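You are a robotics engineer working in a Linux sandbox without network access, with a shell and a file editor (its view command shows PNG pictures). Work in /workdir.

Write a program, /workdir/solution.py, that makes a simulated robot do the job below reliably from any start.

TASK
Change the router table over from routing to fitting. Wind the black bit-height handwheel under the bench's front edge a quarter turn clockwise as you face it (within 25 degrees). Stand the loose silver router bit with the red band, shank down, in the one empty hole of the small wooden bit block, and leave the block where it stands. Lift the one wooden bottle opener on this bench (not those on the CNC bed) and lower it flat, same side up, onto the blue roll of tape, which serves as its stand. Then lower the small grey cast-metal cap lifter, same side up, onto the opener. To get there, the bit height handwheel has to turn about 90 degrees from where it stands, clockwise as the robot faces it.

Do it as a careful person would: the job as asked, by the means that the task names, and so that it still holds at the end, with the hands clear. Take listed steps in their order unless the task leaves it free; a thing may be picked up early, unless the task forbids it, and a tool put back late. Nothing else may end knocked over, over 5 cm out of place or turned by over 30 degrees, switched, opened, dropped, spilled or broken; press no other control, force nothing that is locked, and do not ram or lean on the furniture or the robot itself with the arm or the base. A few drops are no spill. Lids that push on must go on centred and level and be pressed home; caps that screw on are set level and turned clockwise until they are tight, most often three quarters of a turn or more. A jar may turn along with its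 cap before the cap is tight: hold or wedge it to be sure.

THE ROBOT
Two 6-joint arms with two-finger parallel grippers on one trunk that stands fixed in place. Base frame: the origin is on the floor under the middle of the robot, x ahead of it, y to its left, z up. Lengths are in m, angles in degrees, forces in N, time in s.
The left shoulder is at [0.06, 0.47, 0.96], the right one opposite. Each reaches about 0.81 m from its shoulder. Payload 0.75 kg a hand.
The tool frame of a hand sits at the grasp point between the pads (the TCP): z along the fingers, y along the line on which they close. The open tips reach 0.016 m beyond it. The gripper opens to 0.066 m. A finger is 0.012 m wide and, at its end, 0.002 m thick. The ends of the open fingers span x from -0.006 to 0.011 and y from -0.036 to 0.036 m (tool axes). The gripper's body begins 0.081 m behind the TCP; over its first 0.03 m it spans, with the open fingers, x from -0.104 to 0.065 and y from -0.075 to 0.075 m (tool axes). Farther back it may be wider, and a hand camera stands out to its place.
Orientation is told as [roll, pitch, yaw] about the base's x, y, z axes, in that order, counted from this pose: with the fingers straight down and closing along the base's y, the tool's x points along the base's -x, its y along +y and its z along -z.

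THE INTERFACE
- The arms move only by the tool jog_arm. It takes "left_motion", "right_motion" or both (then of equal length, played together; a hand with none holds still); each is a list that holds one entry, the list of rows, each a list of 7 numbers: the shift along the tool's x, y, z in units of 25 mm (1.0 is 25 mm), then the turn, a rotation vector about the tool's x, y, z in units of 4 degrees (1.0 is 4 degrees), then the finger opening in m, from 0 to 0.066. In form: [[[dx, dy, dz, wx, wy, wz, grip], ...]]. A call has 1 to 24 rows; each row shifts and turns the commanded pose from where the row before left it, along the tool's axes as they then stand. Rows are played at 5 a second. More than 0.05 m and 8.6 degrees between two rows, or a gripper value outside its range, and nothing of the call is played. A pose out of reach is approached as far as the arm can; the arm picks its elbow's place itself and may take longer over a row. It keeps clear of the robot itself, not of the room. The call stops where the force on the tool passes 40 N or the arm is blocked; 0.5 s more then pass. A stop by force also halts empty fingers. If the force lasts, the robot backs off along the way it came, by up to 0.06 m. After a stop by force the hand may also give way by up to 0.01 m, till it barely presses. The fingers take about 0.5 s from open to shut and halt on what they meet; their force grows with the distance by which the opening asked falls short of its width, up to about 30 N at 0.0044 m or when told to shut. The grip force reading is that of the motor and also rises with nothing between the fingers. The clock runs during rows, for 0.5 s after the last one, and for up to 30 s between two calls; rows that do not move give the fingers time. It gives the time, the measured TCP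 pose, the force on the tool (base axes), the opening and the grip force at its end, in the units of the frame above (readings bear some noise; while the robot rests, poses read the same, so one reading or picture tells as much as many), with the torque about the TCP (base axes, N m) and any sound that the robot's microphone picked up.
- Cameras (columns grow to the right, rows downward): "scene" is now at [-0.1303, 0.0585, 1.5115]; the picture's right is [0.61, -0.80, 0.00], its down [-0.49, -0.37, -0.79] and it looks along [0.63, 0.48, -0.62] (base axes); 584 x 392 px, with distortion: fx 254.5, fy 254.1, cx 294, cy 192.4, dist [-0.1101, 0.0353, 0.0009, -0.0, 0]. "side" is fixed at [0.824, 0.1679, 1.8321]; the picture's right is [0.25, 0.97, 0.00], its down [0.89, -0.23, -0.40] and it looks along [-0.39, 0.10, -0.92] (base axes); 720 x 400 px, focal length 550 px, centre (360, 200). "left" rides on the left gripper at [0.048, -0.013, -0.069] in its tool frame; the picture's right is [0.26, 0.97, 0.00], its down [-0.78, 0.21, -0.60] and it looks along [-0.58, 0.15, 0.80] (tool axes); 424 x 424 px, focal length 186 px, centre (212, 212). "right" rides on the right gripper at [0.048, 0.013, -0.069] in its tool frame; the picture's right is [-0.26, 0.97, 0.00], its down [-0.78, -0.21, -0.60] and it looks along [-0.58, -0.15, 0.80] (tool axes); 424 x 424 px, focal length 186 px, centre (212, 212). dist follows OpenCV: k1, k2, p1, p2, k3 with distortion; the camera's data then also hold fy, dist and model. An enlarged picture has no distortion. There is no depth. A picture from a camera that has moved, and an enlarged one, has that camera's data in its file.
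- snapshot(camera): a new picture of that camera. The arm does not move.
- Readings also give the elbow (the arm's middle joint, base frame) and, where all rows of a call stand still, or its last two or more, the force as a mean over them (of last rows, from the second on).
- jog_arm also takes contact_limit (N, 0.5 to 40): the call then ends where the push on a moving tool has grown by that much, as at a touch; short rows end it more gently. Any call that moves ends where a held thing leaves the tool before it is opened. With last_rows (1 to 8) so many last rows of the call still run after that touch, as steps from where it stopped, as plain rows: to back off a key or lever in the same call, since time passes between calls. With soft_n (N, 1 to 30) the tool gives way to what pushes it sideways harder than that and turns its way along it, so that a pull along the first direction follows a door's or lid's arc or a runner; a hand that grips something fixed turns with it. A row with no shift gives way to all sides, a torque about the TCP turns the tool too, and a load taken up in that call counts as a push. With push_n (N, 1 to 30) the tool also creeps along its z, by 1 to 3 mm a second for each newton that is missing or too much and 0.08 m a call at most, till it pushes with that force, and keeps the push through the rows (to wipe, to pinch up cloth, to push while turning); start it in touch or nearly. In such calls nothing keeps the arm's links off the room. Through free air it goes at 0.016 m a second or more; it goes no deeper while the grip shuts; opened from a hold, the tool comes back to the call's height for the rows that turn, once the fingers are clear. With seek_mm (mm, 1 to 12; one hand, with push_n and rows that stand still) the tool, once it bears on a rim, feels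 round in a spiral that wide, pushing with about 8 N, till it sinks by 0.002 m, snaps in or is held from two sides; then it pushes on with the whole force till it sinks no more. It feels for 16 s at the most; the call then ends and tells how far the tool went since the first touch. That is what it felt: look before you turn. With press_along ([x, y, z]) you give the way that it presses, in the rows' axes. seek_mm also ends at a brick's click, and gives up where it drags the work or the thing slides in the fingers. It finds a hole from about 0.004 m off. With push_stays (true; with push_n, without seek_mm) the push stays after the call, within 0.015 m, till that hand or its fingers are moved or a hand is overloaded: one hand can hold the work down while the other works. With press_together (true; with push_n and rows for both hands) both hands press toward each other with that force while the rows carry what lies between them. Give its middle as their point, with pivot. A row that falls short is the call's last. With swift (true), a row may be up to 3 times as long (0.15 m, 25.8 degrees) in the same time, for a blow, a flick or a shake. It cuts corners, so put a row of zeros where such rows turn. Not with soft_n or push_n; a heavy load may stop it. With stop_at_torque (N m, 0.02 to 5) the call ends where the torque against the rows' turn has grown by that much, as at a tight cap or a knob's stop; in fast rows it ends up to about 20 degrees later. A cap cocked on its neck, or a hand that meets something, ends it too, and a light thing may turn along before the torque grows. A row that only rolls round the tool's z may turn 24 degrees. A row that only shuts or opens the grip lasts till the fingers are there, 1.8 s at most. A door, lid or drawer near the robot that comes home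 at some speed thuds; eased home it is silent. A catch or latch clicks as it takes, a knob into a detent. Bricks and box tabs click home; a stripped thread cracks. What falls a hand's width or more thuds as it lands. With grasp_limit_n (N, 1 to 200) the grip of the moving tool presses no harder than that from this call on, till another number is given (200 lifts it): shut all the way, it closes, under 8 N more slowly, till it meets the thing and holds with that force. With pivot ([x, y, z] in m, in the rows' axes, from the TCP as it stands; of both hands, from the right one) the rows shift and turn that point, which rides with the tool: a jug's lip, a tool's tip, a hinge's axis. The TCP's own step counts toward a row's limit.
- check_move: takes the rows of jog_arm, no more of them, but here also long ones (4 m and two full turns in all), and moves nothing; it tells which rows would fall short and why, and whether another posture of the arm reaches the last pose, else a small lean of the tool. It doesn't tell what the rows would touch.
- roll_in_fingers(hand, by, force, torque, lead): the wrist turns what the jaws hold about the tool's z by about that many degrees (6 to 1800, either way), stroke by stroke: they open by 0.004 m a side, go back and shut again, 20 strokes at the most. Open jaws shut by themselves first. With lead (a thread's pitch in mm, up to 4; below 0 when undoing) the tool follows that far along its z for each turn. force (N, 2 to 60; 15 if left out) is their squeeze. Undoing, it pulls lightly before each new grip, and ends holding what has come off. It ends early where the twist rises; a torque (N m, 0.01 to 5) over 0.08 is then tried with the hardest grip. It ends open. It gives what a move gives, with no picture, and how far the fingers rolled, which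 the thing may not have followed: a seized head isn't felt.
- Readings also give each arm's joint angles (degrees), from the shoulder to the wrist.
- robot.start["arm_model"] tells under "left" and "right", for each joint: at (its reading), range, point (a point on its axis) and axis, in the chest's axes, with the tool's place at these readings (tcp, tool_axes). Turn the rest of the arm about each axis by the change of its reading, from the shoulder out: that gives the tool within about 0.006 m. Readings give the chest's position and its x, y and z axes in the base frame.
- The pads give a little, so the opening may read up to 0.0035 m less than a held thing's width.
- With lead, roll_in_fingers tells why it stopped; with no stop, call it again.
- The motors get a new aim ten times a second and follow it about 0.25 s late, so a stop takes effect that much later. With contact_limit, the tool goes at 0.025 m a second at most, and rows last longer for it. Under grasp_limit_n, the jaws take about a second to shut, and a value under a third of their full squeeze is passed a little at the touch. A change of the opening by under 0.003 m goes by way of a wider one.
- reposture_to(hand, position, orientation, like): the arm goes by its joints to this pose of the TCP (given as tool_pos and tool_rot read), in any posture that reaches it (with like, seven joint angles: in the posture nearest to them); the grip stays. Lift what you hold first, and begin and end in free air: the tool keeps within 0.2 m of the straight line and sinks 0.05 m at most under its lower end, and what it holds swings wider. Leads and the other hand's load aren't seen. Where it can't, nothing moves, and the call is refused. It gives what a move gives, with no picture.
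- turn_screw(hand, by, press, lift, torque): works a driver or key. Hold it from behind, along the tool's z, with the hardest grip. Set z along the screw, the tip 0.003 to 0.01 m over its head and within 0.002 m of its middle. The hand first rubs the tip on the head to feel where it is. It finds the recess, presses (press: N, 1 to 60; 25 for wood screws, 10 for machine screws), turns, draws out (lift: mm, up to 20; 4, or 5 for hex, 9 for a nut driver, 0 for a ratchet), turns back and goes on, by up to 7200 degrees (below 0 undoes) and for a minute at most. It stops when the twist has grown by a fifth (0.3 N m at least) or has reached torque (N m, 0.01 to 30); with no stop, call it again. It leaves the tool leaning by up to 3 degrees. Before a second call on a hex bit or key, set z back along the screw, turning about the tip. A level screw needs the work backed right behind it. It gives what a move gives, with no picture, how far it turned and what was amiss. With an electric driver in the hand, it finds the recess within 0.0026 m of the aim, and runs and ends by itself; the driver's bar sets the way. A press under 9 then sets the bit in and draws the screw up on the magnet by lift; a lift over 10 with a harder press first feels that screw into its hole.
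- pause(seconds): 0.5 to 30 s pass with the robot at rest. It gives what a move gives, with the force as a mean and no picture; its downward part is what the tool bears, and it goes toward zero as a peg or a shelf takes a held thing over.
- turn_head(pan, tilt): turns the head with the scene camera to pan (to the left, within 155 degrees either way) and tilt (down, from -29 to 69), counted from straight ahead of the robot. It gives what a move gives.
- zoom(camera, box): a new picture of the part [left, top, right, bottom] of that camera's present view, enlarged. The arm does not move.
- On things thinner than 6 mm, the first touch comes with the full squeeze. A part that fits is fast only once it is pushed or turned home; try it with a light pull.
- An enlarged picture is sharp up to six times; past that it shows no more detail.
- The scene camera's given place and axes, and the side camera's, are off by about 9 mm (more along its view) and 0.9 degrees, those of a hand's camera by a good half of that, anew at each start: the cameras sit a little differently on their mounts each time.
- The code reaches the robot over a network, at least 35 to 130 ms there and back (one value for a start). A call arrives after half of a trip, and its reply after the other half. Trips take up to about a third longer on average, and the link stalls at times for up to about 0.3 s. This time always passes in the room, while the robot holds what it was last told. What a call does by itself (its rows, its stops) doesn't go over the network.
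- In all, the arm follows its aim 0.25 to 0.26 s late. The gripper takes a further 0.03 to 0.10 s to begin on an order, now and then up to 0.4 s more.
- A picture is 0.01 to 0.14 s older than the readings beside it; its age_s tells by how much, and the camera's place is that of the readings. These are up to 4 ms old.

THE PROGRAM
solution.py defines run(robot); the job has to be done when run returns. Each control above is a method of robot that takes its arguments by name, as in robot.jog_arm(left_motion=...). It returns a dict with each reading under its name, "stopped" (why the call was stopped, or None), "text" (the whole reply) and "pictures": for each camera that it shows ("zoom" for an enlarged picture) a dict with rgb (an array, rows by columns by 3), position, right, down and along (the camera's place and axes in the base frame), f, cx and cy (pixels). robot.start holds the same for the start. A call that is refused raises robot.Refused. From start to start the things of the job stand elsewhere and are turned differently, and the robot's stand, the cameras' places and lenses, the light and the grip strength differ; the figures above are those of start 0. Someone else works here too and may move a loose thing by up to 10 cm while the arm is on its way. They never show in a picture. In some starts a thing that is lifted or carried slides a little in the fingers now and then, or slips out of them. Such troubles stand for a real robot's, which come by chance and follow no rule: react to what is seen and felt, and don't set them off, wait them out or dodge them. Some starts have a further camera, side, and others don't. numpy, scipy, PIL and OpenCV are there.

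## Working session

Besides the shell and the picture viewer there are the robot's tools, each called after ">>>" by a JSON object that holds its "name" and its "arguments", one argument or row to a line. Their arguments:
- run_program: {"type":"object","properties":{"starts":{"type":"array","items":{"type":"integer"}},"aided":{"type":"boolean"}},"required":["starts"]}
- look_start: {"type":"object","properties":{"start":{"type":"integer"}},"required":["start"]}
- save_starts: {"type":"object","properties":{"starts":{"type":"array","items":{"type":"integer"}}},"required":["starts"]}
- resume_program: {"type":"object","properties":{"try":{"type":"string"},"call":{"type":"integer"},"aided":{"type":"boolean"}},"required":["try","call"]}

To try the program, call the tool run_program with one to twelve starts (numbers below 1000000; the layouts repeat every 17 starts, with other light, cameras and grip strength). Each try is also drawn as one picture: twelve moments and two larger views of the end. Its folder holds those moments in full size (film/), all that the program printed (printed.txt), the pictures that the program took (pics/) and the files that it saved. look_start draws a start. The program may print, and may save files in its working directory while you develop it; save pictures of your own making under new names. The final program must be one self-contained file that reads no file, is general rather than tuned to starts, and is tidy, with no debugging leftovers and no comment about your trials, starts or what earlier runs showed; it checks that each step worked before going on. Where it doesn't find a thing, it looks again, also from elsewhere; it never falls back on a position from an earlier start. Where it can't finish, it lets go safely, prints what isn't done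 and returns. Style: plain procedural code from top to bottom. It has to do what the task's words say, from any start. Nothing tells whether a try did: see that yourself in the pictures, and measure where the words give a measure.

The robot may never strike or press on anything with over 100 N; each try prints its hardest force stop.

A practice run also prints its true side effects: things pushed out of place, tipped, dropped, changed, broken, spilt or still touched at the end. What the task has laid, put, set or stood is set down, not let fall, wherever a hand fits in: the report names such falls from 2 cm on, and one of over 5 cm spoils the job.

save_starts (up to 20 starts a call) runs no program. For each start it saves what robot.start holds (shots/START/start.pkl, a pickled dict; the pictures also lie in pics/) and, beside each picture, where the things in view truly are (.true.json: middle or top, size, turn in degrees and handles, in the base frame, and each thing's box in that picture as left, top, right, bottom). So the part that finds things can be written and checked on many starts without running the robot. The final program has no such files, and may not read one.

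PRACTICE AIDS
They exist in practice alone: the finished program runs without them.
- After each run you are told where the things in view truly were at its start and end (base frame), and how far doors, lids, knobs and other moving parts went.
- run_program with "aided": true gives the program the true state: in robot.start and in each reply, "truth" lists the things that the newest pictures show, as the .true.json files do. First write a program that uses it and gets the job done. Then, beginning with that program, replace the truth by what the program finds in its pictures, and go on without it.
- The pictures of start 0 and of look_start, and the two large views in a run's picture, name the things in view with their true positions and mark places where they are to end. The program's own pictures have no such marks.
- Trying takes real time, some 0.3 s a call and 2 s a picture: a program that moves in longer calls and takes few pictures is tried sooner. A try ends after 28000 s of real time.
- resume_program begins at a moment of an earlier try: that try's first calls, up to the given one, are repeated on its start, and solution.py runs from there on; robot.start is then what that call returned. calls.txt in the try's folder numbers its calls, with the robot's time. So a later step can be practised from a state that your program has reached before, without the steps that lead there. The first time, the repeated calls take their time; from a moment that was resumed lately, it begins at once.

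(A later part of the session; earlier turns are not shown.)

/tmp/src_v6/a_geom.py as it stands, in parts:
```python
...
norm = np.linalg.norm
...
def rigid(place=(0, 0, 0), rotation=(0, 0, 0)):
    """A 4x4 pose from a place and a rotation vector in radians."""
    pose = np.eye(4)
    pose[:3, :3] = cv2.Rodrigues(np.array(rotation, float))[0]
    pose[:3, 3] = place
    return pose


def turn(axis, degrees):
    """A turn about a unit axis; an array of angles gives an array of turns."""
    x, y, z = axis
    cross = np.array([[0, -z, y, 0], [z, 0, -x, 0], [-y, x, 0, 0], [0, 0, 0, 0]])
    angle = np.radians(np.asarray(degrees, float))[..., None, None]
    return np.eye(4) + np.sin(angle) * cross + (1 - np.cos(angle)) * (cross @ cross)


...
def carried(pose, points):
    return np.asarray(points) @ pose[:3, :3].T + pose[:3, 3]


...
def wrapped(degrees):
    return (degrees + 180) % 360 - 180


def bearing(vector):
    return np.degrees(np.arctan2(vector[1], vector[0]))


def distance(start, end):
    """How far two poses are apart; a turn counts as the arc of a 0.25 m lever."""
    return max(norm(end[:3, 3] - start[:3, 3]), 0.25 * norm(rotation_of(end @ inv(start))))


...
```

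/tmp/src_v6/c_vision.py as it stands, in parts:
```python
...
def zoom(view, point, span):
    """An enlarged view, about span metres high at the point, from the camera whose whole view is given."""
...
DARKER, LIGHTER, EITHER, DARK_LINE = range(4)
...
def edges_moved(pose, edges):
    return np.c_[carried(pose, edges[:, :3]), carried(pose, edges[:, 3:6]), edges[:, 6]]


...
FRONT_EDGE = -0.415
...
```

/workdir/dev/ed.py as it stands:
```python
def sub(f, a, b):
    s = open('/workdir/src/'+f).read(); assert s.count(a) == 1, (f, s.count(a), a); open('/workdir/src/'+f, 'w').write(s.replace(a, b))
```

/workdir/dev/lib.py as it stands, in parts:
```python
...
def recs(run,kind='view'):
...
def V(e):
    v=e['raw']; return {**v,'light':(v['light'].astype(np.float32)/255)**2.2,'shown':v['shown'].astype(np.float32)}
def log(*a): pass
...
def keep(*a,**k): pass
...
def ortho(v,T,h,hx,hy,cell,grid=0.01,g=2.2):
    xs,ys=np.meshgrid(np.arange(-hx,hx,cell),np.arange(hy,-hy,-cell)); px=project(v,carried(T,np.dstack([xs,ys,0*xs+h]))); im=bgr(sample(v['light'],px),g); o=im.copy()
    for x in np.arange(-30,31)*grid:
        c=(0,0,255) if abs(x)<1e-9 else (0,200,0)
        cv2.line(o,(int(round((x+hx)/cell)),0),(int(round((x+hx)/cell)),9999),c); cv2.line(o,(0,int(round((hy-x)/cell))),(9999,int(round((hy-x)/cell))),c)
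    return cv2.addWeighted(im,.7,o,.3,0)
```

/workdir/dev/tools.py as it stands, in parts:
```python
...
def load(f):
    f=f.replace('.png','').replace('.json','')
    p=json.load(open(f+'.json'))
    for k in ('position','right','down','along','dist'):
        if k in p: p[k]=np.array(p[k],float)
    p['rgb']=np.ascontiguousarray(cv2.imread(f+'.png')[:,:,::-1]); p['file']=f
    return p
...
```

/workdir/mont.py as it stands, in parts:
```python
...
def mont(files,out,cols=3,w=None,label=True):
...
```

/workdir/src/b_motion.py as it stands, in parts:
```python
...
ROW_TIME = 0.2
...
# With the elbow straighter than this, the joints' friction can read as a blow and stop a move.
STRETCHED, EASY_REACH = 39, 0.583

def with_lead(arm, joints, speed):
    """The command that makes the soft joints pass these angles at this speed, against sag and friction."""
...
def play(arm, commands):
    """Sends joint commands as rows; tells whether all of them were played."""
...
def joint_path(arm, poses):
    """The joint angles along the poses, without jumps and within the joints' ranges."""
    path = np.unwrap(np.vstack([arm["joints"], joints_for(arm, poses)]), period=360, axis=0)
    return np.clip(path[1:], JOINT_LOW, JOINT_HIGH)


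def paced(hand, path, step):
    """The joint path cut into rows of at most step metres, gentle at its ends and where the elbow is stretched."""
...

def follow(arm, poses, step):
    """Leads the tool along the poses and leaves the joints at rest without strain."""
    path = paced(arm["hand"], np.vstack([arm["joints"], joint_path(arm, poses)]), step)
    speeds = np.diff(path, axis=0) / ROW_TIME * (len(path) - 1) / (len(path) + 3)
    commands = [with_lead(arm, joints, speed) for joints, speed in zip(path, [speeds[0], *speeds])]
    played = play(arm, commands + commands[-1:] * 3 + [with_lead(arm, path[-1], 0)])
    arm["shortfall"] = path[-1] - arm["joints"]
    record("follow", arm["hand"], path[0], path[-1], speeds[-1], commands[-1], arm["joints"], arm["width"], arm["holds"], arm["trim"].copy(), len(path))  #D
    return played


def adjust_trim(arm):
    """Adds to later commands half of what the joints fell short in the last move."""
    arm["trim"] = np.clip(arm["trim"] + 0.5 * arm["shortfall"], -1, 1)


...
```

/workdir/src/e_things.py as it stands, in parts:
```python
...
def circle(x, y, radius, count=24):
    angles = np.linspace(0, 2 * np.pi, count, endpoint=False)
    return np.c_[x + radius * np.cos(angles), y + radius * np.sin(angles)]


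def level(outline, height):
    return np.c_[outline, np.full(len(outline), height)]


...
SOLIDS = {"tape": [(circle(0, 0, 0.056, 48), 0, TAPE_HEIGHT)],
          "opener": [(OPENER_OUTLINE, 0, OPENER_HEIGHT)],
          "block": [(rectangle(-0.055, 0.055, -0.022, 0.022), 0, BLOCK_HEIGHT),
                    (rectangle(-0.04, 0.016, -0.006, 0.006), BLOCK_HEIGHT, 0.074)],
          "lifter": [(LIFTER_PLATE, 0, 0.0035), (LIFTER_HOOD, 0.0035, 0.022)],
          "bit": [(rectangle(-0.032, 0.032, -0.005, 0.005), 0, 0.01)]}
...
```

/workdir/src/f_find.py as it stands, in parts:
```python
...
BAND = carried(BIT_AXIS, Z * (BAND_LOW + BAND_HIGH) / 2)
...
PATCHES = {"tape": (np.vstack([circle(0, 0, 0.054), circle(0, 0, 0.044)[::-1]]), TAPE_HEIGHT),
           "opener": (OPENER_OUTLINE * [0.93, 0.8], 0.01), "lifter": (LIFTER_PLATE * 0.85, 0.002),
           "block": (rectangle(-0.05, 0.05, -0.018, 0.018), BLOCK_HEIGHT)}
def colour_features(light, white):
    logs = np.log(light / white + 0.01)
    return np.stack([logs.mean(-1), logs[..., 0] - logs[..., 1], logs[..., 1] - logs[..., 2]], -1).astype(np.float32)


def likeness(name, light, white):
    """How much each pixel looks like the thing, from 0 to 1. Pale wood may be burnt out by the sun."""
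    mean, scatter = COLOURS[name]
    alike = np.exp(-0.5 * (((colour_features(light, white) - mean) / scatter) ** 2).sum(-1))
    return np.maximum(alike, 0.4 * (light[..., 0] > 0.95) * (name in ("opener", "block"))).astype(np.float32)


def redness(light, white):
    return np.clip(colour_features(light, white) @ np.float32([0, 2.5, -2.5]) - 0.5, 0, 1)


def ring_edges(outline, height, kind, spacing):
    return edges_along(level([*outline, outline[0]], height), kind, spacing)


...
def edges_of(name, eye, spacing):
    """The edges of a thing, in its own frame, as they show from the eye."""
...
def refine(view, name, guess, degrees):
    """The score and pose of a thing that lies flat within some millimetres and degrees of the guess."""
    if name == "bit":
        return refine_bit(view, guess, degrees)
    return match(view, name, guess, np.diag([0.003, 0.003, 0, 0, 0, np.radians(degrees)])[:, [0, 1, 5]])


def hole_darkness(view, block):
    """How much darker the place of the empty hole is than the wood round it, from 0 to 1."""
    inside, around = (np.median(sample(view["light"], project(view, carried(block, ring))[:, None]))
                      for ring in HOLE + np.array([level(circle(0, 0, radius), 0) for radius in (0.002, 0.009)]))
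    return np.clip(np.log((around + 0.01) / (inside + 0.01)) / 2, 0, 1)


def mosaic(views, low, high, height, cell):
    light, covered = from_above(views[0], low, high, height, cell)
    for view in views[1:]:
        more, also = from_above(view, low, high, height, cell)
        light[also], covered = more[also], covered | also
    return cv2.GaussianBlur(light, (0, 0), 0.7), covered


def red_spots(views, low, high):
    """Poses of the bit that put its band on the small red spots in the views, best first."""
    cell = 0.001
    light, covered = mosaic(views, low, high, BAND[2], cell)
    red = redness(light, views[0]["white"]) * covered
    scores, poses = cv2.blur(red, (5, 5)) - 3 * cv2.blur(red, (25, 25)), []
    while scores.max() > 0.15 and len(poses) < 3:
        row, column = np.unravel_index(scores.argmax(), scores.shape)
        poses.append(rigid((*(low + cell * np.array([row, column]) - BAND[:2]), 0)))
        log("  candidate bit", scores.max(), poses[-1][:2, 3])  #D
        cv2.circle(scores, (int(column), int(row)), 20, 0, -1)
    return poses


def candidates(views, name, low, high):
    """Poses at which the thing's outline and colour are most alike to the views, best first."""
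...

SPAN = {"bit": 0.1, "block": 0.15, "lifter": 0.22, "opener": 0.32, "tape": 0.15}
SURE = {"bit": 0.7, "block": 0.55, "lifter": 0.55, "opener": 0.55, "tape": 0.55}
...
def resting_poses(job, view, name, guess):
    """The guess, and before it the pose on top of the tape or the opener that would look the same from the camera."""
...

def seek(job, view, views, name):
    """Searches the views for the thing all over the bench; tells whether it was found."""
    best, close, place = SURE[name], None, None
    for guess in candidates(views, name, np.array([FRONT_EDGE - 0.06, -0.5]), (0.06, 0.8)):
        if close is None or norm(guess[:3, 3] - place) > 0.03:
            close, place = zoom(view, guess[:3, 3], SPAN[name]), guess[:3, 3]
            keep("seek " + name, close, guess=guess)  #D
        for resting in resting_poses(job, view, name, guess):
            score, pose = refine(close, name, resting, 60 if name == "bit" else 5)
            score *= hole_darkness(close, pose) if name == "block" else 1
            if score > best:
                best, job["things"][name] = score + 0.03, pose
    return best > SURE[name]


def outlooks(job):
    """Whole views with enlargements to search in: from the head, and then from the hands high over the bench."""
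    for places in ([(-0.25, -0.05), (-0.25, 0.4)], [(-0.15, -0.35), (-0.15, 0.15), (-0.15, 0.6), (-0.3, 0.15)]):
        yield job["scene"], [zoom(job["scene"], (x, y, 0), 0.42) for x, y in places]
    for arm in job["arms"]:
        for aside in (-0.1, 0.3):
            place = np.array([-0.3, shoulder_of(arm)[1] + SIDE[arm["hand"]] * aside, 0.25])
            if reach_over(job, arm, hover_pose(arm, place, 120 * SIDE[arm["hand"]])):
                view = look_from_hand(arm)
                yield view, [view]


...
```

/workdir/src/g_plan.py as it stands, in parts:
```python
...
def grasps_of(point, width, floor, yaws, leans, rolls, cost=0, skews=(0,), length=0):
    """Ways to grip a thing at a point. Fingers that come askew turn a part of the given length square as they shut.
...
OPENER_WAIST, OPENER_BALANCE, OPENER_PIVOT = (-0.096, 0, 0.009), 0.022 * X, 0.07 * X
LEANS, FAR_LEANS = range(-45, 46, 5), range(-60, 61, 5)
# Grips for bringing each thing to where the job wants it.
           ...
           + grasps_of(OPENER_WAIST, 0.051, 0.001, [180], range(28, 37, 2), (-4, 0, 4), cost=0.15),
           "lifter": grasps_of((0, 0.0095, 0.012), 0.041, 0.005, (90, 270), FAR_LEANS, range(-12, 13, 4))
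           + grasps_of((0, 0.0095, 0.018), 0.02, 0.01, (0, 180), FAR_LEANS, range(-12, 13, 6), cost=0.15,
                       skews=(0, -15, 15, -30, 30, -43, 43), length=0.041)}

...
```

>>> {"name": "run_program", "arguments": {
  "starts": [3,5,6,13,22,23],
  "aided": true
}}

```text
start 3: the program ran to its end; ended at 314 s after 238 calls; force stops 12, the hardest at 40 N; side effects: none; picture: runs/032_start3/film.png
truly, at the start (base frame, m): bit height handwheel middle [0.325, -0.31, 0.749], turned to -0.0 degrees (shut 0.0, open 360.0); straight bit middle [0.422, -0.007, 0.834], turned 90.0 degrees; fourth bit hole top [0.47, -0.126, 0.838], turned 0.0 degrees; rounded bottle opener middle [0.4, 0.26, 0.839], turned -90.0 degrees; masking tape middle [0.56, 0.295, 0.842], turned 101.0 degrees; cast cap lifter middle [0.472, 0.062, 0.841], turned -110.0 degrees; v-groove bit middle [0.47, -0.078, 0.869], turned 0.0 degrees; ball-nose bit middle [0.47, -0.102, 0.871], turned 0.0 degrees; end mill middle [0.47, -0.054, 0.871], turned 0.0 degrees; bit block middle [0.47, -0.09, 0.845], turned -90.0 degrees; round-over bit middle [0.725, -0.07, 0.826], turned to 0.0 degrees (shut 0.0, open 360.0)
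truly, at the end (base frame, m): bit height handwheel middle [0.325, -0.31, 0.749], turned to -0.0 degrees (shut 0.0, open 360.0); straight bit middle [0.422, -0.007, 0.834], turned 90.0 degrees; fourth bit hole top [0.47, -0.126, 0.838], turned 0.0 degrees; rounded bottle opener middle [0.4, 0.26, 0.839], turned -90.0 degrees; masking tape middle [0.56, 0.295, 0.842], turned 101.0 degrees; cast cap lifter middle [0.586, 0.093, 0.841], turned 95.0 degrees
truly, parts that move: bit height handwheel turns from 0 (shut) to 360 (open) degrees: -0 at the start, -0 to -0 on the way, -0 at the end; round-over bit turns from 0 (shut) to 360 (open) degrees: 0 at the start, 0 to 0 on the way, 0 at the end; outfeed featherboard knob turns from 0 (shut) to 180 (open) degrees: 0 at the start, 0 to 0 on the way, 0 at the end; outfeed featherboard slides from 0 (shut) to 22 (open) mm: 0 at the start, 0 to 0 on the way, 0 at the end; guide bearing turns from 0 (shut) to 360 (open) degrees: 0 at the start, 0 to 0 on the way, 0 at the end; router fence slides from 0 (shut) to 113 (open) mm: 0 at the start, 0 to 0 on the way, 0 at the end; infeed featherboard knob turns from 0 (shut) to 180 (open) degrees: 0 at the start, 0 to 0 on the way, 0 at the end; infeed featherboard slides from 0 (shut) to 22 (open) mm: 0 at the start, 0 to 0 on the way, 0 at the end

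start 5: the program ran to its end; ended at 223 s after 160 calls; force stops 0; side effects: none; picture: runs/032_start5/film.png
truly, at the start (base frame, m): bit height handwheel middle [0.325, -0.31, 0.749], turned to -0.0 degrees (shut 0.0, open 360.0); straight bit middle [0.422, -0.007, 0.834], turned 90.0 degrees; fourth bit hole top [0.47, -0.126, 0.838], turned 0.0 degrees; rounded bottle opener middle [0.381, 0.306, 0.839], turned -90.0 degrees; masking tape middle [0.558, 0.22, 0.842], turned 171.0 degrees; cast cap lifter middle [0.376, 0.059, 0.841], turned 176.0 degrees; end mill middle [0.47, -0.054, 0.871], turned 0.0 degrees; v-groove bit middle [0.47, -0.078, 0.869], turned 0.0 degrees; ball-nose bit middle [0.47, -0.102, 0.871], turned 0.0 degrees; bit block middle [0.47, -0.09, 0.845], turned -90.0 degrees
truly, at the end (base frame, m): bit height handwheel middle [0.325, -0.31, 0.749], turned to -0.0 degrees (shut 0.0, open 360.0); straight bit middle [0.422, -0.007, 0.834], turned 90.0 degrees; fourth bit hole top [0.47, -0.126, 0.838], turned 0.0 degrees; rounded bottle opener middle [0.381, 0.306, 0.839], turned -90.0 degrees; masking tape middle [0.558, 0.22, 0.842], turned 171.0 degrees; cast cap lifter middle [0.598, 0.012, 0.841], turned 109.0 degrees
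truly, parts that move: bit height handwheel turns from 0 (shut) to 360 (open) degrees: -0 at the start, -0 to -0 on the way, -0 at the end; outfeed featherboard knob turns from 0 (shut) to 180 (open) degrees: 0 at the start, 0 to 0 on the way, 0 at the end; outfeed featherboard slides from 0 (shut) to 22 (open) mm: 0 at the start, 0 to 0 on the way, 0 at the end; round-over bit turns from 0 (shut) to 360 (open) degrees: 0 at the start, 0 to 0 on the way, 0 at the end; guide bearing turns from 0 (shut) to 360 (open) degrees: 0 at the start, 0 to 0 on the way, 0 at the end; router fence slides from 0 (shut) to 113 (open) mm: 0 at the start, 0 to 0 on the way, 0 at the end; infeed featherboard knob turns from 0 (shut) to 180 (open) degrees: 0 at the start, 0 to 0 on the way, 0 at the end; infeed featherboard slides from 0 (shut) to 22 (open) mm: 0 at the start, 0 to 0 on the way, 0 at the end

start 6: the program ran to its end; ended at 232 s after 164 calls; force stops 0; side effects: none; picture: runs/032_start6/film.png
truly, at the start (base frame, m): bit height handwheel middle [0.325, -0.21, 0.749], turned to -0.0 degrees (shut 0.0, open 360.0); straight bit middle [0.422, 0.093, 0.834], turned 90.0 degrees; fourth bit hole top [0.47, -0.026, 0.838], turned 0.0 degrees; rounded bottle opener middle [0.4, 0.36, 0.839], turned -90.0 degrees; masking tape middle [0.541, 0.295, 0.842], turned -90.0 degrees; cast cap lifter middle [0.541, 0.154, 0.841], turned 29.0 degrees; v-groove bit middle [0.47, 0.022, 0.869], turned 0.0 degrees; ball-nose bit middle [0.47, -0.002, 0.871], turned 0.0 degrees; end mill middle [0.47, 0.046, 0.871], turned 0.0 degrees; bit block middle [0.47, 0.01, 0.845], turned -90.0 degrees
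truly, at the end (base frame, m): bit height handwheel middle [0.325, -0.21, 0.749], turned to -0.0 degrees (shut 0.0, open 360.0); straight bit middle [0.422, 0.093, 0.834], turned 90.0 degrees; fourth bit hole top [0.47, -0.026, 0.838], turned 0.0 degrees; rounded bottle opener middle [0.4, 0.36, 0.839], turned -90.0 degrees; masking tape middle [0.541, 0.295, 0.842], turned -90.0 degrees; cast cap lifter middle [0.62, 0.153, 0.841], turned -115.0 degrees
truly, parts that move: bit height handwheel turns from 0 (shut) to 360 (open) degrees: -0 at the start, -0 to -0 on the way, -0 at the end; outfeed featherboard knob turns from 0 (shut) to 180 (open) degrees: 0 at the start, 0 to 0 on the way, 0 at the end; outfeed featherboard slides from 0 (shut) to 22 (open) mm: 0 at the start, 0 to 0 on the way, 0 at the end; round-over bit turns from 0 (shut) to 360 (open) degrees: 0 at the start, 0 to 0 on the way, 0 at the end; router fence slides from 0 (shut) to 113 (open) mm: 0 at the start, 0 to 0 on the way, 0 at the end; infeed featherboard knob turns from 0 (shut) to 180 (open) degrees: 0 at the start, 0 to 0 on the way, 0 at the end; infeed featherboard slides from 0 (shut) to 22 (open) mm: 0 at the start, 0 to 0 on the way, 0 at the end; guide bearing turns from 0 (shut) to 360 (open) degrees: 0 at the start, 0 to 0 on the way, 0 at the end

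start 13: the program ran to its end; ended at 234 s after 166 calls; force stops 0; side effects: none; picture: runs/032_start13/film.png
truly, at the start (base frame, m): bit height handwheel middle [0.325, -0.51, 0.749], turned to -0.0 degrees (shut 0.0, open 360.0); straight bit middle [0.422, -0.207, 0.834], turned 90.0 degrees; fourth bit hole top [0.47, -0.326, 0.838], turned 0.0 degrees; rounded bottle opener middle [0.425, 0.187, 0.839], turned 179.0 degrees; masking tape middle [0.541, -0.005, 0.842], turned -90.0 degrees; cast cap lifter middle [0.516, -0.146, 0.841], turned -171.0 degrees; v-groove bit middle [0.47, -0.278, 0.869], turned 0.0 degrees; ball-nose bit middle [0.47, -0.302, 0.871], turned 0.0 degrees; end mill middle [0.47, -0.254, 0.871], turned 0.0 degrees; bit block middle [0.47, -0.29, 0.845], turned -90.0 degrees
truly, at the end (base frame, m): bit height handwheel middle [0.325, -0.51, 0.749], turned to -0.0 degrees (shut 0.0, open 360.0); straight bit middle [0.422, -0.207, 0.834], turned 90.0 degrees; fourth bit hole top [0.47, -0.326, 0.838], turned 0.0 degrees; rounded bottle opener middle [0.425, 0.187, 0.839], turned 179.0 degrees; masking tape middle [0.541, -0.005, 0.842], turned -90.0 degrees; cast cap lifter middle [0.585, -0.1, 0.841], turned 62.0 degrees
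truly, parts that move: bit height handwheel turns from 0 (shut) to 360 (open) degrees: -0 at the start, -0 to -0 on the way, -0 at the end; infeed featherboard knob turns from 0 (shut) to 180 (open) degrees: 0 at the start, 0 to 0 on the way, 0 at the end; guide bearing turns from 0 (shut) to 360 (open) degrees: 0 at the start, 0 to 0 on the way, 0 at the end; round-over bit turns from 0 (shut) to 360 (open) degrees: 0 at the start, 0 to 0 on the way, 0 at the end; infeed featherboard slides from 0 (shut) to 22 (open) mm: 0 at the start, 0 to 0 on the way, 0 at the end; router switch turns from 0 (shut) to 30 (open) degrees: -0 at the start, -0 to -0 on the way, -0 at the end; router fence slides from 0 (shut) to 113 (open) mm: 0 at the start, 0 to 0 on the way, 0 at the end; outfeed featherboard knob turns from 0 (shut) to 180 (open) degrees: 0 at the start, 0 to 0 on the way, 0 at the end

start 22: the program ran to its end; ended at 270 s after 185 calls; force stops 0; side effects: none; picture: runs/032_start22/film.png
truly, at the start (base frame, m): bit height handwheel middle [0.325, -0.31, 0.749], turned to -0.0 degrees (shut 0.0, open 360.0); straight bit middle [0.422, -0.007, 0.834], turned 90.0 degrees; fourth bit hole top [0.47, -0.126, 0.838], turned 0.0 degrees; rounded bottle opener middle [0.381, 0.306, 0.839], turned -90.0 degrees; masking tape middle [0.558, 0.22, 0.842], turned 171.0 degrees; cast cap lifter middle [0.376, 0.059, 0.841], turned 176.0 degrees; v-groove bit middle [0.47, -0.078, 0.869], turned 0.0 degrees; ball-nose bit middle [0.47, -0.102, 0.871], turned 0.0 degrees; end mill middle [0.47, -0.054, 0.871], turned 0.0 degrees; bit block middle [0.47, -0.09, 0.845], turned -90.0 degrees
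truly, at the end (base frame, m): bit height handwheel middle [0.325, -0.31, 0.749], turned to -0.0 degrees (shut 0.0, open 360.0); straight bit middle [0.422, -0.007, 0.834], turned 90.0 degrees; fourth bit hole top [0.47, -0.126, 0.838], turned 0.0 degrees; rounded bottle opener middle [0.381, 0.306, 0.839], turned -90.0 degrees; masking tape middle [0.558, 0.22, 0.842], turned 171.0 degrees; cast cap lifter middle [0.603, 0.073, 0.841], turned 164.0 degrees
truly, parts that move: bit height handwheel turns from 0 (shut) to 360 (open) degrees: -0 at the start, -0 to -0 on the way, -0 at the end; outfeed featherboard knob turns from 0 (shut) to 180 (open) degrees: 0 at the start, 0 to 0 on the way, 0 at the end; outfeed featherboard slides from 0 (shut) to 22 (open) mm: 0 at the start, 0 to 0 on the way, 0 at the end; round-over bit turns from 0 (shut) to 360 (open) degrees: 0 at the start, 0 to 0 on the way, 0 at the end; router fence slides from 0 (shut) to 113 (open) mm: 0 at the start, 0 to 0 on the way, 0 at the end; guide bearing turns from 0 (shut) to 360 (open) degrees: 0 at the start, 0 to 0 on the way, 0 at the end; infeed featherboard knob turns from 0 (shut) to 180 (open) degrees: 0 at the start, 0 to 0 on the way, 0 at the end; infeed featherboard slides from 0 (shut) to 22 (open) mm: 0 at the start, 0 to 0 on the way, 0 at the end

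start 23: the program ran to its end; ended at 283 s after 204 calls; force stops 1, the hardest at 40 N; side effects: none; picture: runs/032_start23/film.png
truly, at the start (base frame, m): bit height handwheel middle [0.325, -0.21, 0.749], turned to -0.0 degrees (shut 0.0, open 360.0); straight bit middle [0.422, 0.093, 0.834], turned 90.0 degrees; fourth bit hole top [0.47, -0.026, 0.838], turned 0.0 degrees; rounded bottle opener middle [0.4, 0.36, 0.839], turned -90.0 degrees; masking tape middle [0.541, 0.295, 0.842], turned -90.0 degrees; cast cap lifter middle [0.541, 0.154, 0.841], turned 29.0 degrees; ball-nose bit middle [0.47, -0.002, 0.871], turned 0.0 degrees; v-groove bit middle [0.47, 0.022, 0.869], turned 0.0 degrees; end mill middle [0.47, 0.046, 0.871], turned 0.0 degrees; bit block middle [0.47, 0.01, 0.845], turned -90.0 degrees
truly, at the end (base frame, m): bit height handwheel middle [0.325, -0.21, 0.749], turned to -0.0 degrees (shut 0.0, open 360.0); straight bit middle [0.422, 0.093, 0.834], turned 90.0 degrees; fourth bit hole top [0.47, -0.026, 0.838], turned 0.0 degrees; rounded bottle opener middle [0.4, 0.36, 0.839], turned -90.0 degrees; masking tape middle [0.541, 0.295, 0.842], turned -90.0 degrees; cast cap lifter middle [0.607, 0.138, 0.841], turned 11.0 degrees
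truly, parts that move: bit height handwheel turns from 0 (shut) to 360 (open) degrees: -0 at the start, -0 to -0 on the way, -0 at the end; outfeed featherboard knob turns from 0 (shut) to 180 (open) degrees: 0 at the start, 0 to 0 on the way, 0 at the end; round-over bit turns from 0 (shut) to 360 (open) degrees: 0 at the start, 0 to 0 on the way, 0 at the end; outfeed featherboard slides from 0 (shut) to 22 (open) mm: 0 at the start, 0 to 0 on the way, 0 at the end; router fence slides from 0 (shut) to 113 (open) mm: 0 at the start, 0 to 0 on the way, 0 at the end; infeed featherboard knob turns from 0 (shut) to 180 (open) degrees: 0 at the start, 0 to 0 on the way, 0 at the end; infeed featherboard slides from 0 (shut) to 22 (open) mm: 0 at the start, 0 to 0 on the way, 0 at the end; guide bearing turns from 0 (shut) to 360 (open) degrees: 0 at the start, 0 to 0 on the way, 0 at the end
```

```bash
cd /workdir; grep -h "PLAN\|STOP" runs/032_start3/log.txt runs/032_start23/log.txt | cut -c1-230 | head -30; grep -h "PLAN\|gripped\|lifted" runs/032_start{5,6,13,22}/log.txt | awk '/PLAN/{printf "\n%s %s%s%s%s",$7,$8,$9,$10,$11} /gripped/{printf " w=%s",$5} /lifted/{printf " tilt=%s",$6}'
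```

```text
  26   18.0 PLAN lifter place -0.1094 left (180, -40, -12, -30) [-0.1225  0.0884  0.    ] 172 [0.81 0.94 1.  ]
  56   71.6 STOP [ 42.958   62.8865  31.1494 -14.962   51.1265  50.7235] 0.0187 ["left joints allow a turn about the tool's z of: [220.0, -120.0]", 'stops so far: 1, the hardest at 40 N', 'stopped in row 5 (left hand): the force o
  57   73.2 STOP [ 42.9775  61.8594  31.278  -14.8576  50.3173  50.6382] 0.0052 ["left joints allow a turn about the tool's z of: [220.0, -120.0]", 'stops so far: 2, the hardest at 40 N', 'stopped in row 6 (left hand): the force o
  64   89.3 STOP [ 43.1233  59.4504  28.7218 -15.147   53.7052  49.7445] 0.5193 ["left joints allow a turn about the tool's z of: [220.0, -120.0]", 'stops so far: 3, the hardest at 40 N', 'stopped in row 4 (left hand): the force o
  65   90.5 STOP [ 43.1543  58.5809  29.8623 -15.5867  52.6018  50.139 ] 0.3622 ["left joints allow a turn about the tool's z of: [220.0, -120.0]", 'stops so far: 4, the hardest at 40 N', 'stopped in row 4 (left hand): the force o
  66   91.6 STOP [ 43.0922  57.3841  30.1159 -15.6309  52.5208  50.0291] 0.2516 ["left joints allow a turn about the tool's z of: [220.0, -120.0]", 'stops so far: 5, the hardest at 40 N', 'stopped in row 3 (left hand): the force o
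  75   91.6 PLAN lifter place 0.4984 left (180, -50, 0, -15) [-0.1439  0.0486  0.    ] 123 [0.91 1.   1.  ]
  76   94.9 STOP [ 43.303   53.2047  34.2467 -16.3904  51.4642  49.9236] 0.099 ["left joints allow a turn about the tool's z of: [220.0, -120.0]", 'stops so far: 6, the hardest at 40 N', 'stopped in row 7 (left hand): the force on
  77   96.0 STOP [ 43.2664  51.9694  34.9966 -16.8121  51.0597  49.8454] 0.0972 ["left joints allow a turn about the tool's z of: [220.0, -120.0]", 'stops so far: 7, the hardest at 40 N', 'stopped in row 3 (left hand): the force o
  78   97.7 STOP [ 43.811   51.637   35.9778 -19.75    49.2886  45.6739] 0.067 ["left joints allow a turn about the tool's z of: [220.0, -130.0]", 'stops so far: 8, the hardest at 40 N', 'stopped in row 6 (left hand): the force on
  83   97.7 PLAN lifter place 0.0912 left (180, -45, 0, -15) [-0.1405  0.1384  0.    ] 145 [0.48 1.   1.  ]
  86  103.8 STOP [ 44.4923  52.5784  35.9016 -22.2601  52.2831  33.7506] 0.0454 ["left joints allow a turn about the tool's z of: [200.0, -140.0]", 'stops so far: 9, the hardest at 40 N', 'stopped in row 4 (left hand): the force o
  87  105.3 STOP [ 44.57    50.8171  37.8002 -22.8335  51.0951  34.6737] 0.0554 ["left joints allow a turn about the tool's z of: [210.0, -140.0]", 'stops so far: 10, the hardest at 40 N', 'stopped in row 5 (left hand): the force 
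  88  107.0 STOP [ 44.7909  50.0588  38.3942 -23.3874  50.0879  35.432 ] 0.0627 ["left joints allow a turn about the tool's z of: [210.0, -140.0]", 'stops so far: 11, the hardest at 40 N', 'stopped in row 7 (left hand): the force 
  89  109.0 STOP [ 44.7695  48.7093  39.8924 -23.7208  48.8301  36.305 ] 0.0564 ["left joints allow a turn about the tool's z of: [210.0, -140.0]", 'stops so far: 12, the hardest at 40 N', 'stopped in row 7 (left hand): the force 
 106  130.3 PLAN lifter place -0.1767 right (180, -45, 12, 30) [-0.1432  0.0115  0.    ] -119 [0.76 0.86 1.  ]
 139  165.0 PLAN lifter place 0.4989 left (180, -50, 0, -15) [-0.1037  0.1254  0.    ] 113 [0.91 1.   1.  ]
 175  220.4 PLAN lifter place 0.6833 left (180, -50, 0, 0) [-0.1389  0.1489  0.    ] 103 [1. 1. 1.]
 210  269.2 PLAN lifter place 0.7833 left (270, -45, -4, 0) [-0.1399  0.1655  0.    ] 96 [1. 1. 1.]
  24   17.7 PLAN lifter place 0.4978 left (270, -30, 12, 0) [-0.1099  0.0478  0.    ] 20 [0.88 1.   1.  ]
  67   84.9 PLAN lifter place 0.8667 left (270, -40, 0, 0) [-0.136   0.1033  0.    ] 92 [1. 1. 1.]
  91  108.1 PLAN lifter place 0.5251 left (0, -40, -6, -15) [-0.1363  0.0202  0.    ] -64 [1. 1. 1.]
 126  161.1 PLAN lifter place 0.1757 left (180, 25, -12, 0) [-0.127  0.151  0.   ] -114 [0.61 1.   1.  ]
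 134  179.5 STOP [ 37.4119  53.6782  41.9981   2.0798  54.8713 150.29  ] 0.0196 ["left joints allow a turn about the tool's z of: [320.0, -20.0]", 'stops so far: 1, the hardest at 40 N', 'stopped in row 6 (left hand): the force on
 139  179.5 PLAN lifter place 0.6702 left (0, -50, 0, 0) [-0.1229  0.1441  0.    ] 41 [0.99 1.   1.  ]
 174  232.7 PLAN lifter place 0.9 left (270, -30, 0, 0) [-0.1198  0.1092  0.    ] 11 [1. 1. 1.]

left (90,-40,0,0) w=0.0417 tilt=0.7306
left (180,-45,-12,-43) w=0.0195 tilt=1.135
left (180,-50,0,0) w=0.0195 tilt=0.916
left (180,-50,0,0) w=0.0195 tilt=1.0615
left (180,-35,0,43) w=0.0194 tilt=4.5182
left (90,-40,4,0) w=0.0419 tilt=1.6432
left (90,-30,0,0) w=0.0418 tilt=2.1016
left (90,-30,0,0) w=0.0414 tilt=0.3791
right (90,-15,12,0) w=0.0436 tilt=2.7391
right (90,-10,12,0) w=0.0436 tilt=8.8682
right (90,-5,12,0) w=0.0436 tilt=7.08
right (270,-25,12,0) w=0.0436 tilt=1.2188
left (180,-50,-12,0) w=0.0194 tilt=0.4357
left (90,-55,12,0) w=0.0434 tilt=5.6358
left (180,-35,-12,-30)
left (90,-45,12,0) w=0.0434 tilt=5.5395
left (0,35,12,-30) w=0.0192 tilt=2.8745
```

```bash
cd /workdir/dev; python3 - <<'E'
from ed import sub
s=open('/workdir/src/b_motion.py').read()
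a=s.index('def follow('); b=s.index('def adjust_trim')
s=s[:a]+'''def legs_of(path):
    """Cuts a joint path into legs so that the shoulder and a stretched elbow never turn against each other.

    They take turns instead, the one that raises the hand first."""
    changes, elbows = np.diff(path, axis=0), np.minimum(path[:-1, 2], path[1:, 2])
    stairs = np.minimum(elbows - STRETCHED, 0) // 4 * (changes[:, 1] * changes[:, 2] < 0)
    cuts, legs = [0, *np.flatnonzero(np.diff(stairs)) + 1, len(stairs)], []
    for first, last in zip(cuts, cuts[1:]):
        part = path[first:last + 1]
        elbow = part[:, 2].min() + 0.04 * (part[:, 1] - part[:, 1].max()) if stairs[first] else part[:, 2]
        eased = part + np.outer(elbow - part[:, 2], [0, 0, 1, 0, -1, 0])
        legs += [np.array([part[0], eased[0]]), eased, np.array([eased[-1], part[-1]])]
    return [leg for leg in legs if np.ptp(leg, axis=0).max() > 0.25] or [path]


def follow(arm, poses, step):
    """Leads the tool along the poses and leaves the joints at rest without strain."""
    path, commands = np.vstack([arm["joints"], joint_path(arm, poses)]), []
    for leg in legs_of(path):
        rows = paced(arm["hand"], leg, step)
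        speeds = np.diff(rows, axis=0) / ROW_TIME * (len(rows) - 1) / (len(rows) + 3)
        commands += [with_lead(arm, joints, speed) for joints, speed in zip(rows, [speeds[0], *speeds])]
        commands += commands[-1:] * 3
    played = play(arm, commands + [with_lead(arm, path[-1], 0)])
    arm["shortfall"] = path[-1] - arm["joints"]
    if len(legs_of(path)) > 1: log("  legs", len(legs_of(path)), path[:, 2].min(), arm["shortfall"], arm["reading"][arm["hand"] + "_ft_force"])  #D
    return played


'''+s[b:]
open('/workdir/src/b_motion.py','w').write(s)
sub('b_motion.py','STRETCHED, EASY_REACH = 39, 0.583','STRETCHED, EASY_REACH = 44, 0.578')
sub('g_plan.py','range(-60, 61, 5)','range(-55, 46, 5)')
sub('g_plan.py','''           "lifter": grasps_of((0, 0.0095, 0.012), 0.041, 0.005, (90, 270), FAR_LEANS, range(-12, 13, 4))
           + grasps_of((0, 0.0095, 0.018), 0.02, 0.01, (0, 180), FAR_LEANS, range(-12, 13, 6), cost=0.15,
                       skews=(0, -15, 15, -30, 30, -43, 43), length=0.041)}''','''           "lifter": grasps_of(HOOD + 0.012 * Z, 0.042, 0.005, (90, 270), FAR_LEANS, range(-12, 13, 4))
           + grasps_of(HOOD + 0.018 * Z, 0.02, 0.01, (0, 180), FAR_LEANS, range(-12, 13, 6), 0.15, SKEWS, 0.042)
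           + grasps_of(HOOD + 0.021 * Z, 0.02, 0.0135, (0, 180), (-57, -60), range(-12, 13, 6), 0.4, SKEWS, 0.042)}''')
sub('g_plan.py','LEANS, FAR_LEANS = range(-45, 46, 5), range(-55, 46, 5)','''HOOD = 0.0095 * Y
LEANS, FAR_LEANS, SKEWS = range(-45, 46, 5), range(-55, 56, 5), (0, -15, 15, -30, 30, -43, 43)''')
E
cat > t_b.py <<'E'
from lib import *
fn='/tmp/black.pkl'
if not os.path.exists(fn):
    S=[]; R=[e for e in recs('032*') if e['tag'] in('bw','bc')]
    for i in range(0,len(R),3): S.append(dict(run=R[i]['run'],wide=R[i:i+2],close=R[i+2],things=R[i]['things']))
    R=pickle.load(open('/tmp/b2002.pkl','rb')); W=[e for e in R if e['tag']=='wide' and 100<e['call']<110]
    S.append(dict(run='2002',wide=W,close=None,things=dict(lifter=rigid((-.115,.117,0))@turn(Z,-171),tape=rigid((-.1842,.2647,0)))))
    for s in S:
        sc,s['pose']=refine(V(s['close'] or s['wide'][0]),'lifter',s['things']['lifter'],5); s['score']=sc
    pickle.dump(S,open(fn,'wb'))
S=pickle.load(open(fn,'rb'))
if __name__=='__main__':
  for s in S:
    t=time.time(); c=candidates([V(e) for e in s['wide']],'lifter',np.array([FRONT_EDGE - 0.06, -0.5]), (0.06, 0.8)); t=time.time()-t
    hit=[i for i,p in enumerate(c) if norm((p-s['pose'])[:3,3])<.006 and abs(wrapped(bearing(p[:2,0])-bearing(s['pose'][:2,0])))<10]
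    print(s['run'],s['pose'][:2,3],round(s['score'],2),len(c),hit,round(t,1))
  mont([ortho(V(s['close']),rigid(s['pose'][:3,3]),0,.07,.07,.0005,grid=1) for s in S if s['close']],'v/a.png',8,200)
E
cd ..; OMP_NUM_THREADS=1 python3 dev/t_b.py
```

```text
032_start13 [-0.118   0.0596] 0.86 7 [] 0.5
032_start13 [-0.1509  0.0521] 0.83 7 [] 0.5
032_start13 [-0.1426  0.0597] 0.95 7 [] 0.6
032_start13 [-0.1391  0.1698] 0.91 7 [0] 0.5
032_start22 [-0.1331  0.0914] 0.9 7 [0] 0.5
032_start22 [-0.1335  0.1011] 0.85 7 [3] 0.5
032_start22 [-0.1297  0.1604] 0.91 7 [0] 0.5
032_start22 [-0.1217  0.1431] 0.85 7 [0] 0.6
032_start23 [-0.106   0.0458] 0.94 7 [0] 0.6
032_start23 [-0.1362  0.0186] 0.76 7 [0] 0.6
032_start23 [-0.1222  0.1414] 0.89 7 [1] 0.6
032_start23 [-0.1181  0.108 ] 0.84 7 [0] 0.5
032_start3 [-0.1194  0.0869] 0.86 7 [0] 0.6
032_start3 [-0.1024  0.1257] 0.9 3 [0] 0.5
032_start3 [-0.1372  0.1488] 0.87 7 [0] 0.6
032_start3 [-0.1387  0.1627] 0.97 7 [0] 0.5
032_start5 [-0.1501  0.0848] 0.97 2 [0] 0.6
032_start5 [-0.1371  0.0919] 0.95 7 [0] 0.6
032_start5 [-0.1156  0.0906] 0.95 5 [0] 0.6
032_start5 [-0.1268  0.0818] 0.88 4 [0] 0.5
032_start6 [-0.1202  0.0791] 0.73 7 [0] 0.5
032_start6 [-0.1455  0.0673] 0.88 7 [0] 0.6
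032_start6 [-0.0987  0.1172] 0.81 7 [0] 0.6
032_start6 [-0.1056  0.1236] 0.87 6 [0] 0.6
2002 [-0.1189  0.1281] 0.43 7 [] 0.7
```

View /workdir/v/a.png

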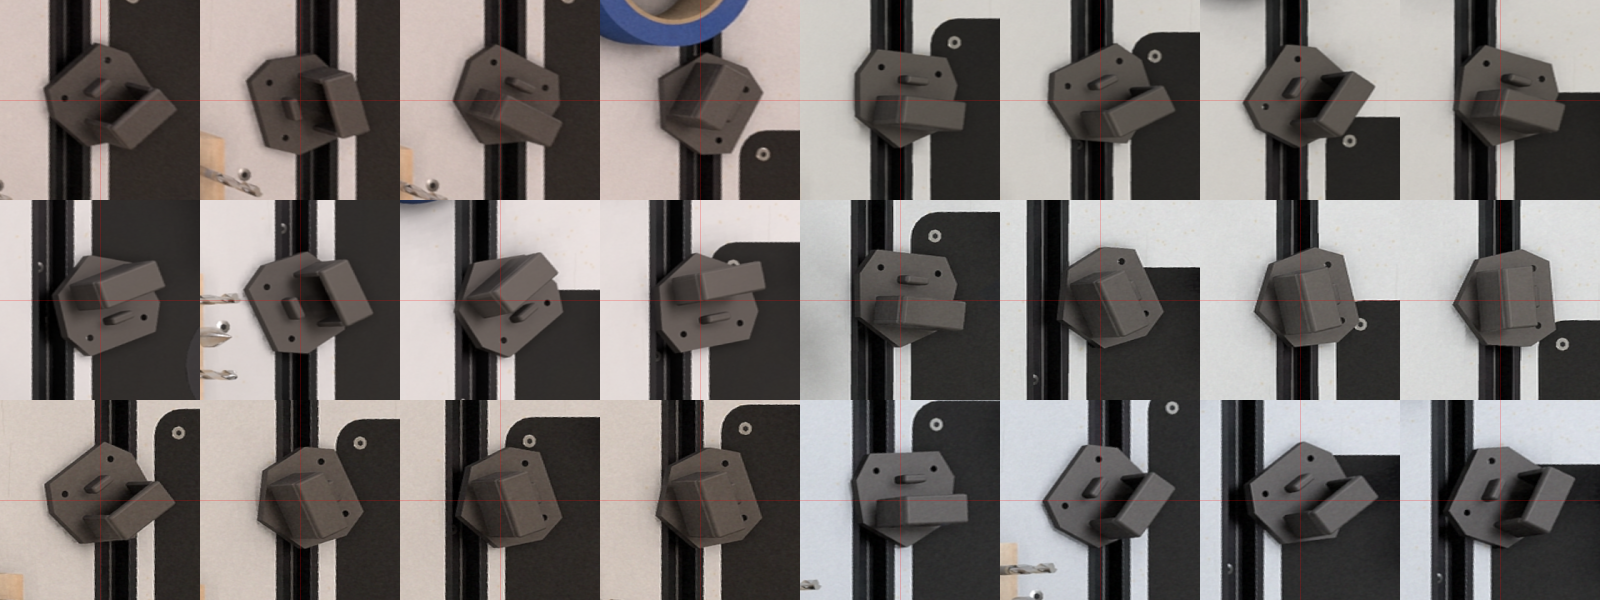

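```bash
cd /workdir/dev; python3 - <<'E'
from ed import sub
s=open('/workdir/src/f_find.py').read()
a=s.index('def red_spots('); b=s.index('SPAN = {')
s=s[:a]+'''def peaks_of(scores, low, cell, least, apart):
    """Poses at the few highest peaks of a map of scores, best first."""
    poses = []
    while scores.max() > least and len(poses) < 4:
        row, column = np.unravel_index(scores.argmax(), scores.shape)
        poses.append(rigid((*(low + cell * np.array([row, column])), 0)))
        log("  peak", scores.max(), poses[-1][:2, 3])  #D
        cv2.circle(scores, (int(column), int(row)), int(apart / cell), 0, -1)
    return poses


def red_spots(views, low, high):
    """Poses of the bit that put its band on the small red spots in the views, best first."""
    cell = 0.001
    light, covered = mosaic(views, low, high, BAND[2], cell)
    red = redness(light, views[0]["white"]) * covered
    return peaks_of(cv2.blur(red, (5, 5)) - 3 * cv2.blur(red, (25, 25)), low - BAND[:2], cell, 0.15, 0.02)


def score_maps(views, name, low, high, cell, yaws, edges_at, contrast):
    """For each yaw, a map of how well the thing's colour and the level edges edges_at(yaw) show at each place."""
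    patch, height = PATCHES[name]
    light, covered = mosaic(views, low, high, height, cell)
    features = colour_features(light + 0.03, views[0]["white"]) * np.float32([1, 2.5, 2.5])
    slopes = cv2.Sobel(features, -1, 0, 1) + 1j * cv2.Sobel(features, -1, 1, 0)
    ridges = (slopes ** 2).sum(2) / ((abs(slopes) ** 2).sum(2) + contrast ** 2)
    ridges *= cv2.erode(np.float32(covered), np.ones((7, 7)))
    ridges = cv2.GaussianBlur(np.dstack([ridges.real, ridges.imag]).astype(np.float32), (0, 0), 0.7)
    alike = likeness(name, light, views[0]["white"]) * covered
    edges = [edges_moved(turn(Z, yaw), edges_at(yaw)) for yaw in yaws]
    radius = int(norm(np.vstack(edges)[:, :2], axis=1).max() / cell) + 2
    ridges, alike = (cv2.copyMakeBorder(image, *[radius] * 4, cv2.BORDER_CONSTANT) for image in (ridges, alike))
    maps = []
    for yaw, turned in zip(yaws, edges):
        normals = -((turned[:, 3:5] - turned[:, :2]) @ [1e4, 1e4j]) ** 2 / len(turned)
        pattern = np.zeros((2 * radius + 1, 2 * radius + 1, 2), np.float32)
        cells = np.rint(turned[:, :2] / cell + radius).astype(int)
        np.add.at(pattern, tuple(cells.T), np.c_[normals.real, normals.imag])
        corners = np.rint(carried(turn(Z, yaw), level(patch, 0))[:, 1::-1] / cell + radius).astype(np.int32)
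        area = cv2.fillPoly(np.zeros(pattern.shape[:2], np.float32), [corners], 1)
        maps.append(cv2.matchTemplate(ridges, pattern, cv2.TM_CCORR)
                    * np.minimum(cv2.matchTemplate(alike, area / area.sum(), cv2.TM_CCORR) / 0.5, 1))
    return np.array(maps)


def ranked_poses(maps, low, cell, yaws):
    """The best pose on each of the maps, best first, without the poor ones and those like a better one."""
    scores, poses = maps.max((1, 2)), []
    for k in np.argsort(-scores):
        place = low + cell * np.array(np.unravel_index(maps[k].argmax(), maps[k].shape))
        pose = rigid((*place, 0)) @ turn(Z, yaws[k])
        if scores[k] > max(0.1, 0.7 * scores.max()) and all(distance(pose, other) > 0.1 for other in poses):
            poses.append(pose)
            log("  candidate", round(float(scores[k]), 3), pose[:2, 3], round(bearing(pose[:2, 0])))  #D
    return poses[:7]


def candidates(views, name):
    """Poses all over the bench at which the thing's outline and colour are most alike to the views, best first."""
    low, high, cell = np.array([FRONT_EDGE - 0.06, -0.5]), (0.06, 0.8), 0.0025
    if name == "bit":
        return red_spots(views, low, high)
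    yaws = np.linspace(0, 360, {"tape": 1, "lifter": 30}.get(name, 72), endpoint=False)
    outline = ring_edges(SOLIDS[name][0][0], 0, EITHER, cell)
    maps = score_maps(views, name, low, high, cell, yaws, lambda yaw: outline, 0.9)
    if name == "lifter":
        return peaks_of(maps.max(0), low, cell, max(0.1, 0.6 * maps.max()), 0.03)
    return ranked_poses(maps, low, cell, yaws)


def lifter_candidates(close, place):
    """The lifter's outline is nearly round; its hood and holes in a close view tell which way it is turned."""
    low, cell, yaws = place[:2] - 0.07, 0.001, np.arange(0, 360, 5)

    def edges_at(yaw):
        eye = carried(turn(Z, -yaw), close["pose"][:3, 3] - place)
        edges = edges_of("lifter", eye, 2 * cell)
        parallax = (edges[:, :3] - eye) * (edges[:, 2:3] - PATCHES["lifter"][1]) / (eye[2] - edges[:, 2:3])
        return edges + np.c_[parallax, parallax, np.zeros(len(edges))]
    return ranked_poses(score_maps([close], "lifter", low, low + 0.14, cell, yaws, edges_at, 0.25), low, cell, yaws)


'''+s[b:]
a=s.index('def seek('); b=s.index('def outlooks')
s=s[:a]+'''def seek(job, view, views, name):
    """Searches the views for the thing all over the bench; tells whether it was found."""
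    best, close, place = SURE[name], None, None
    for rough in candidates(views, name):
        if close is None or norm(rough[:3, 3] - place) > 0.03:
            close, place = zoom(view, rough[:3, 3], SPAN[name]), rough[:3, 3]
            keep("seek " + name, close, guess=rough)  #D
        for guess in lifter_candidates(close, rough[:3, 3]) if name == "lifter" else [rough]:
            for resting in resting_poses(job, view, name, guess):
                score, pose = refine(close, name, resting, 60 if name == "bit" else 5)
                score *= hole_darkness(close, pose) if name == "block" else 1
                if score > best:
                    best, job["things"][name] = score + 0.03, pose
    return best > SURE[name]


'''+s[b:]
open('/workdir/src/f_find.py','w').write(s)
E
cat > t_b2.py <<'E'
from t_b import *
import lib
L=[]
lib.log=lambda *a: L.append(a)
for s in S:
    if s['run']=='2002': s['pose']=rigid((-.116,.125,0))
    L.clear(); c=candidates([V(e) for e in s['wide']],'lifter')
    a=' '.join('%.2f%s'%(l[1],'*' if norm(l[2]-s['pose'][:2,3])<.025 else '') for l in L)
    L.clear(); t=time.time(); v=V(s['close'] or s['wide'][0]); c=lifter_candidates(v,s['pose'][:3,3]+[.01,.01,0]); t=time.time()-t
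    print(s['run'],a,'|',[l[1] for l in L],((c[0]-s['pose'])[:2,3]*1e3).round(1),round(wrapped(bearing(c[0][:2,0])-bearing(s['pose'][:2,0]))),np.round([refine(v,'lifter',p,5)[0] for p in c],2),round(t,2))
R=pickle.load(open('/tmp/b2002.pkl','rb'))
seen=set()
for e in R:
    k=(e['raw']['camera'],*e['guess'][:2,3].round(2))
    if e['tag']=='seek lifter' and k not in seen:
        seen.add(k);L.clear(); v=V(e); c=lifter_candidates(v,e['guess'][:3,3]); print(e['call'],k[0],e['guess'][:2,3],[l[1] for l in L][:3],np.round([refine(v,'lifter',p,5)[0] for p in c],2))
E
cd ..; OMP_NUM_THREADS=1 python3 dev/t_b2.py
```

```text
032_start13 0.54 0.43 0.38 0.35* | [0.707] [ 0. -0.] -1 [0.86] 0.52
032_start13 0.55 0.50* 0.38 0.38 | [0.699] [ 0. -0.] -2 [0.83] 0.52
032_start13 0.54 0.49* 0.38 0.38 | [0.728] [ 0. -0.] 2 [0.95] 0.52
032_start13 0.67* 0.54 | [0.708] [0. 0.] -2 [0.91] 0.57
032_start22 0.43* 0.38 0.38 0.31 | [0.741] [ 1. -0.] 2 [0.89] 0.46
032_start22 0.38 0.37 0.37* 0.26 | [0.749] [ 0. -0.] 0 [0.85] 0.51
032_start22 0.46* 0.38 0.37 | [0.753] [0. 0.] -1 [0.91] 0.6
032_start22 0.43* 0.38 0.38 | [0.722] [-0.  0.] 1 [0.85] 0.6
032_start23 0.49* 0.42 0.39 0.38 | [0.756] [ 0. -0.] -1 [0.94] 0.51
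032_start23 0.48* 0.41 0.38 0.38 | [0.769] [ 0. -0.] -1 [0.75] 0.44
032_start23 0.48* 0.41 0.38 | [0.73] [-0.  0.] -1 [0.89] 0.45
032_start23 0.47* 0.41 0.38 | [0.711] [ 1. -0.] -1 [0.83] 0.5
032_start3 0.40* 0.37 0.37 0.33 | [0.647] [ 1. -0.] 1 [0.86] 0.4
032_start3 0.58* 0.38 | [0.691] [-0.  0.] 1 [0.9] 0.55
032_start3 0.53* 0.38 0.33 | [0.69] [0. 0.] 2 [0.87] 0.52
032_start3 0.60* 0.37 | [0.74] [0. 0.] 0 [0.97] 0.54
032_start5 0.56* 0.39 0.37 0.34 | [0.732] [-1. -0.] -3 [0.97] 0.61
032_start5 0.49* 0.37 0.34 0.33 | [0.696] [ 0. -0.] 0 [0.95] 0.56
032_start5 0.48* 0.37 0.34 0.29 | [0.679] [-0. -0.] 1 [0.95] 0.53
032_start5 0.52* 0.37 0.34 0.31 | [0.669] [ 0. -0.] 2 [0.88] 0.52
032_start6 0.39* 0.38 0.34 0.30 | [0.665] [ 0. -0.] -2 [0.71] 0.52
032_start6 0.42* 0.42 0.39 0.31 | [0.771] [ 0. -0.] 0 [0.88] 0.5
032_start6 0.43* 0.37 0.31 0.27 | [0.726] [-0.  0.] 2 [0.81] 0.52
032_start6 0.42* 0.38 0.31 0.30 | [0.688] [-0. -0.] 0 [0.87] 0.54
2002 0.50 0.46* 0.38 | [0.707] [-7. 21.] -160 [0.84] 0.54Traceback (most recent call last):
  File "/workdir/dev/t_b2.py", line 14, in <module>
    k=(e['raw']['camera'],*e['guess'][:2,3].round(2))
                           ~^^^^^^^^^
KeyError: 'guess'
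```

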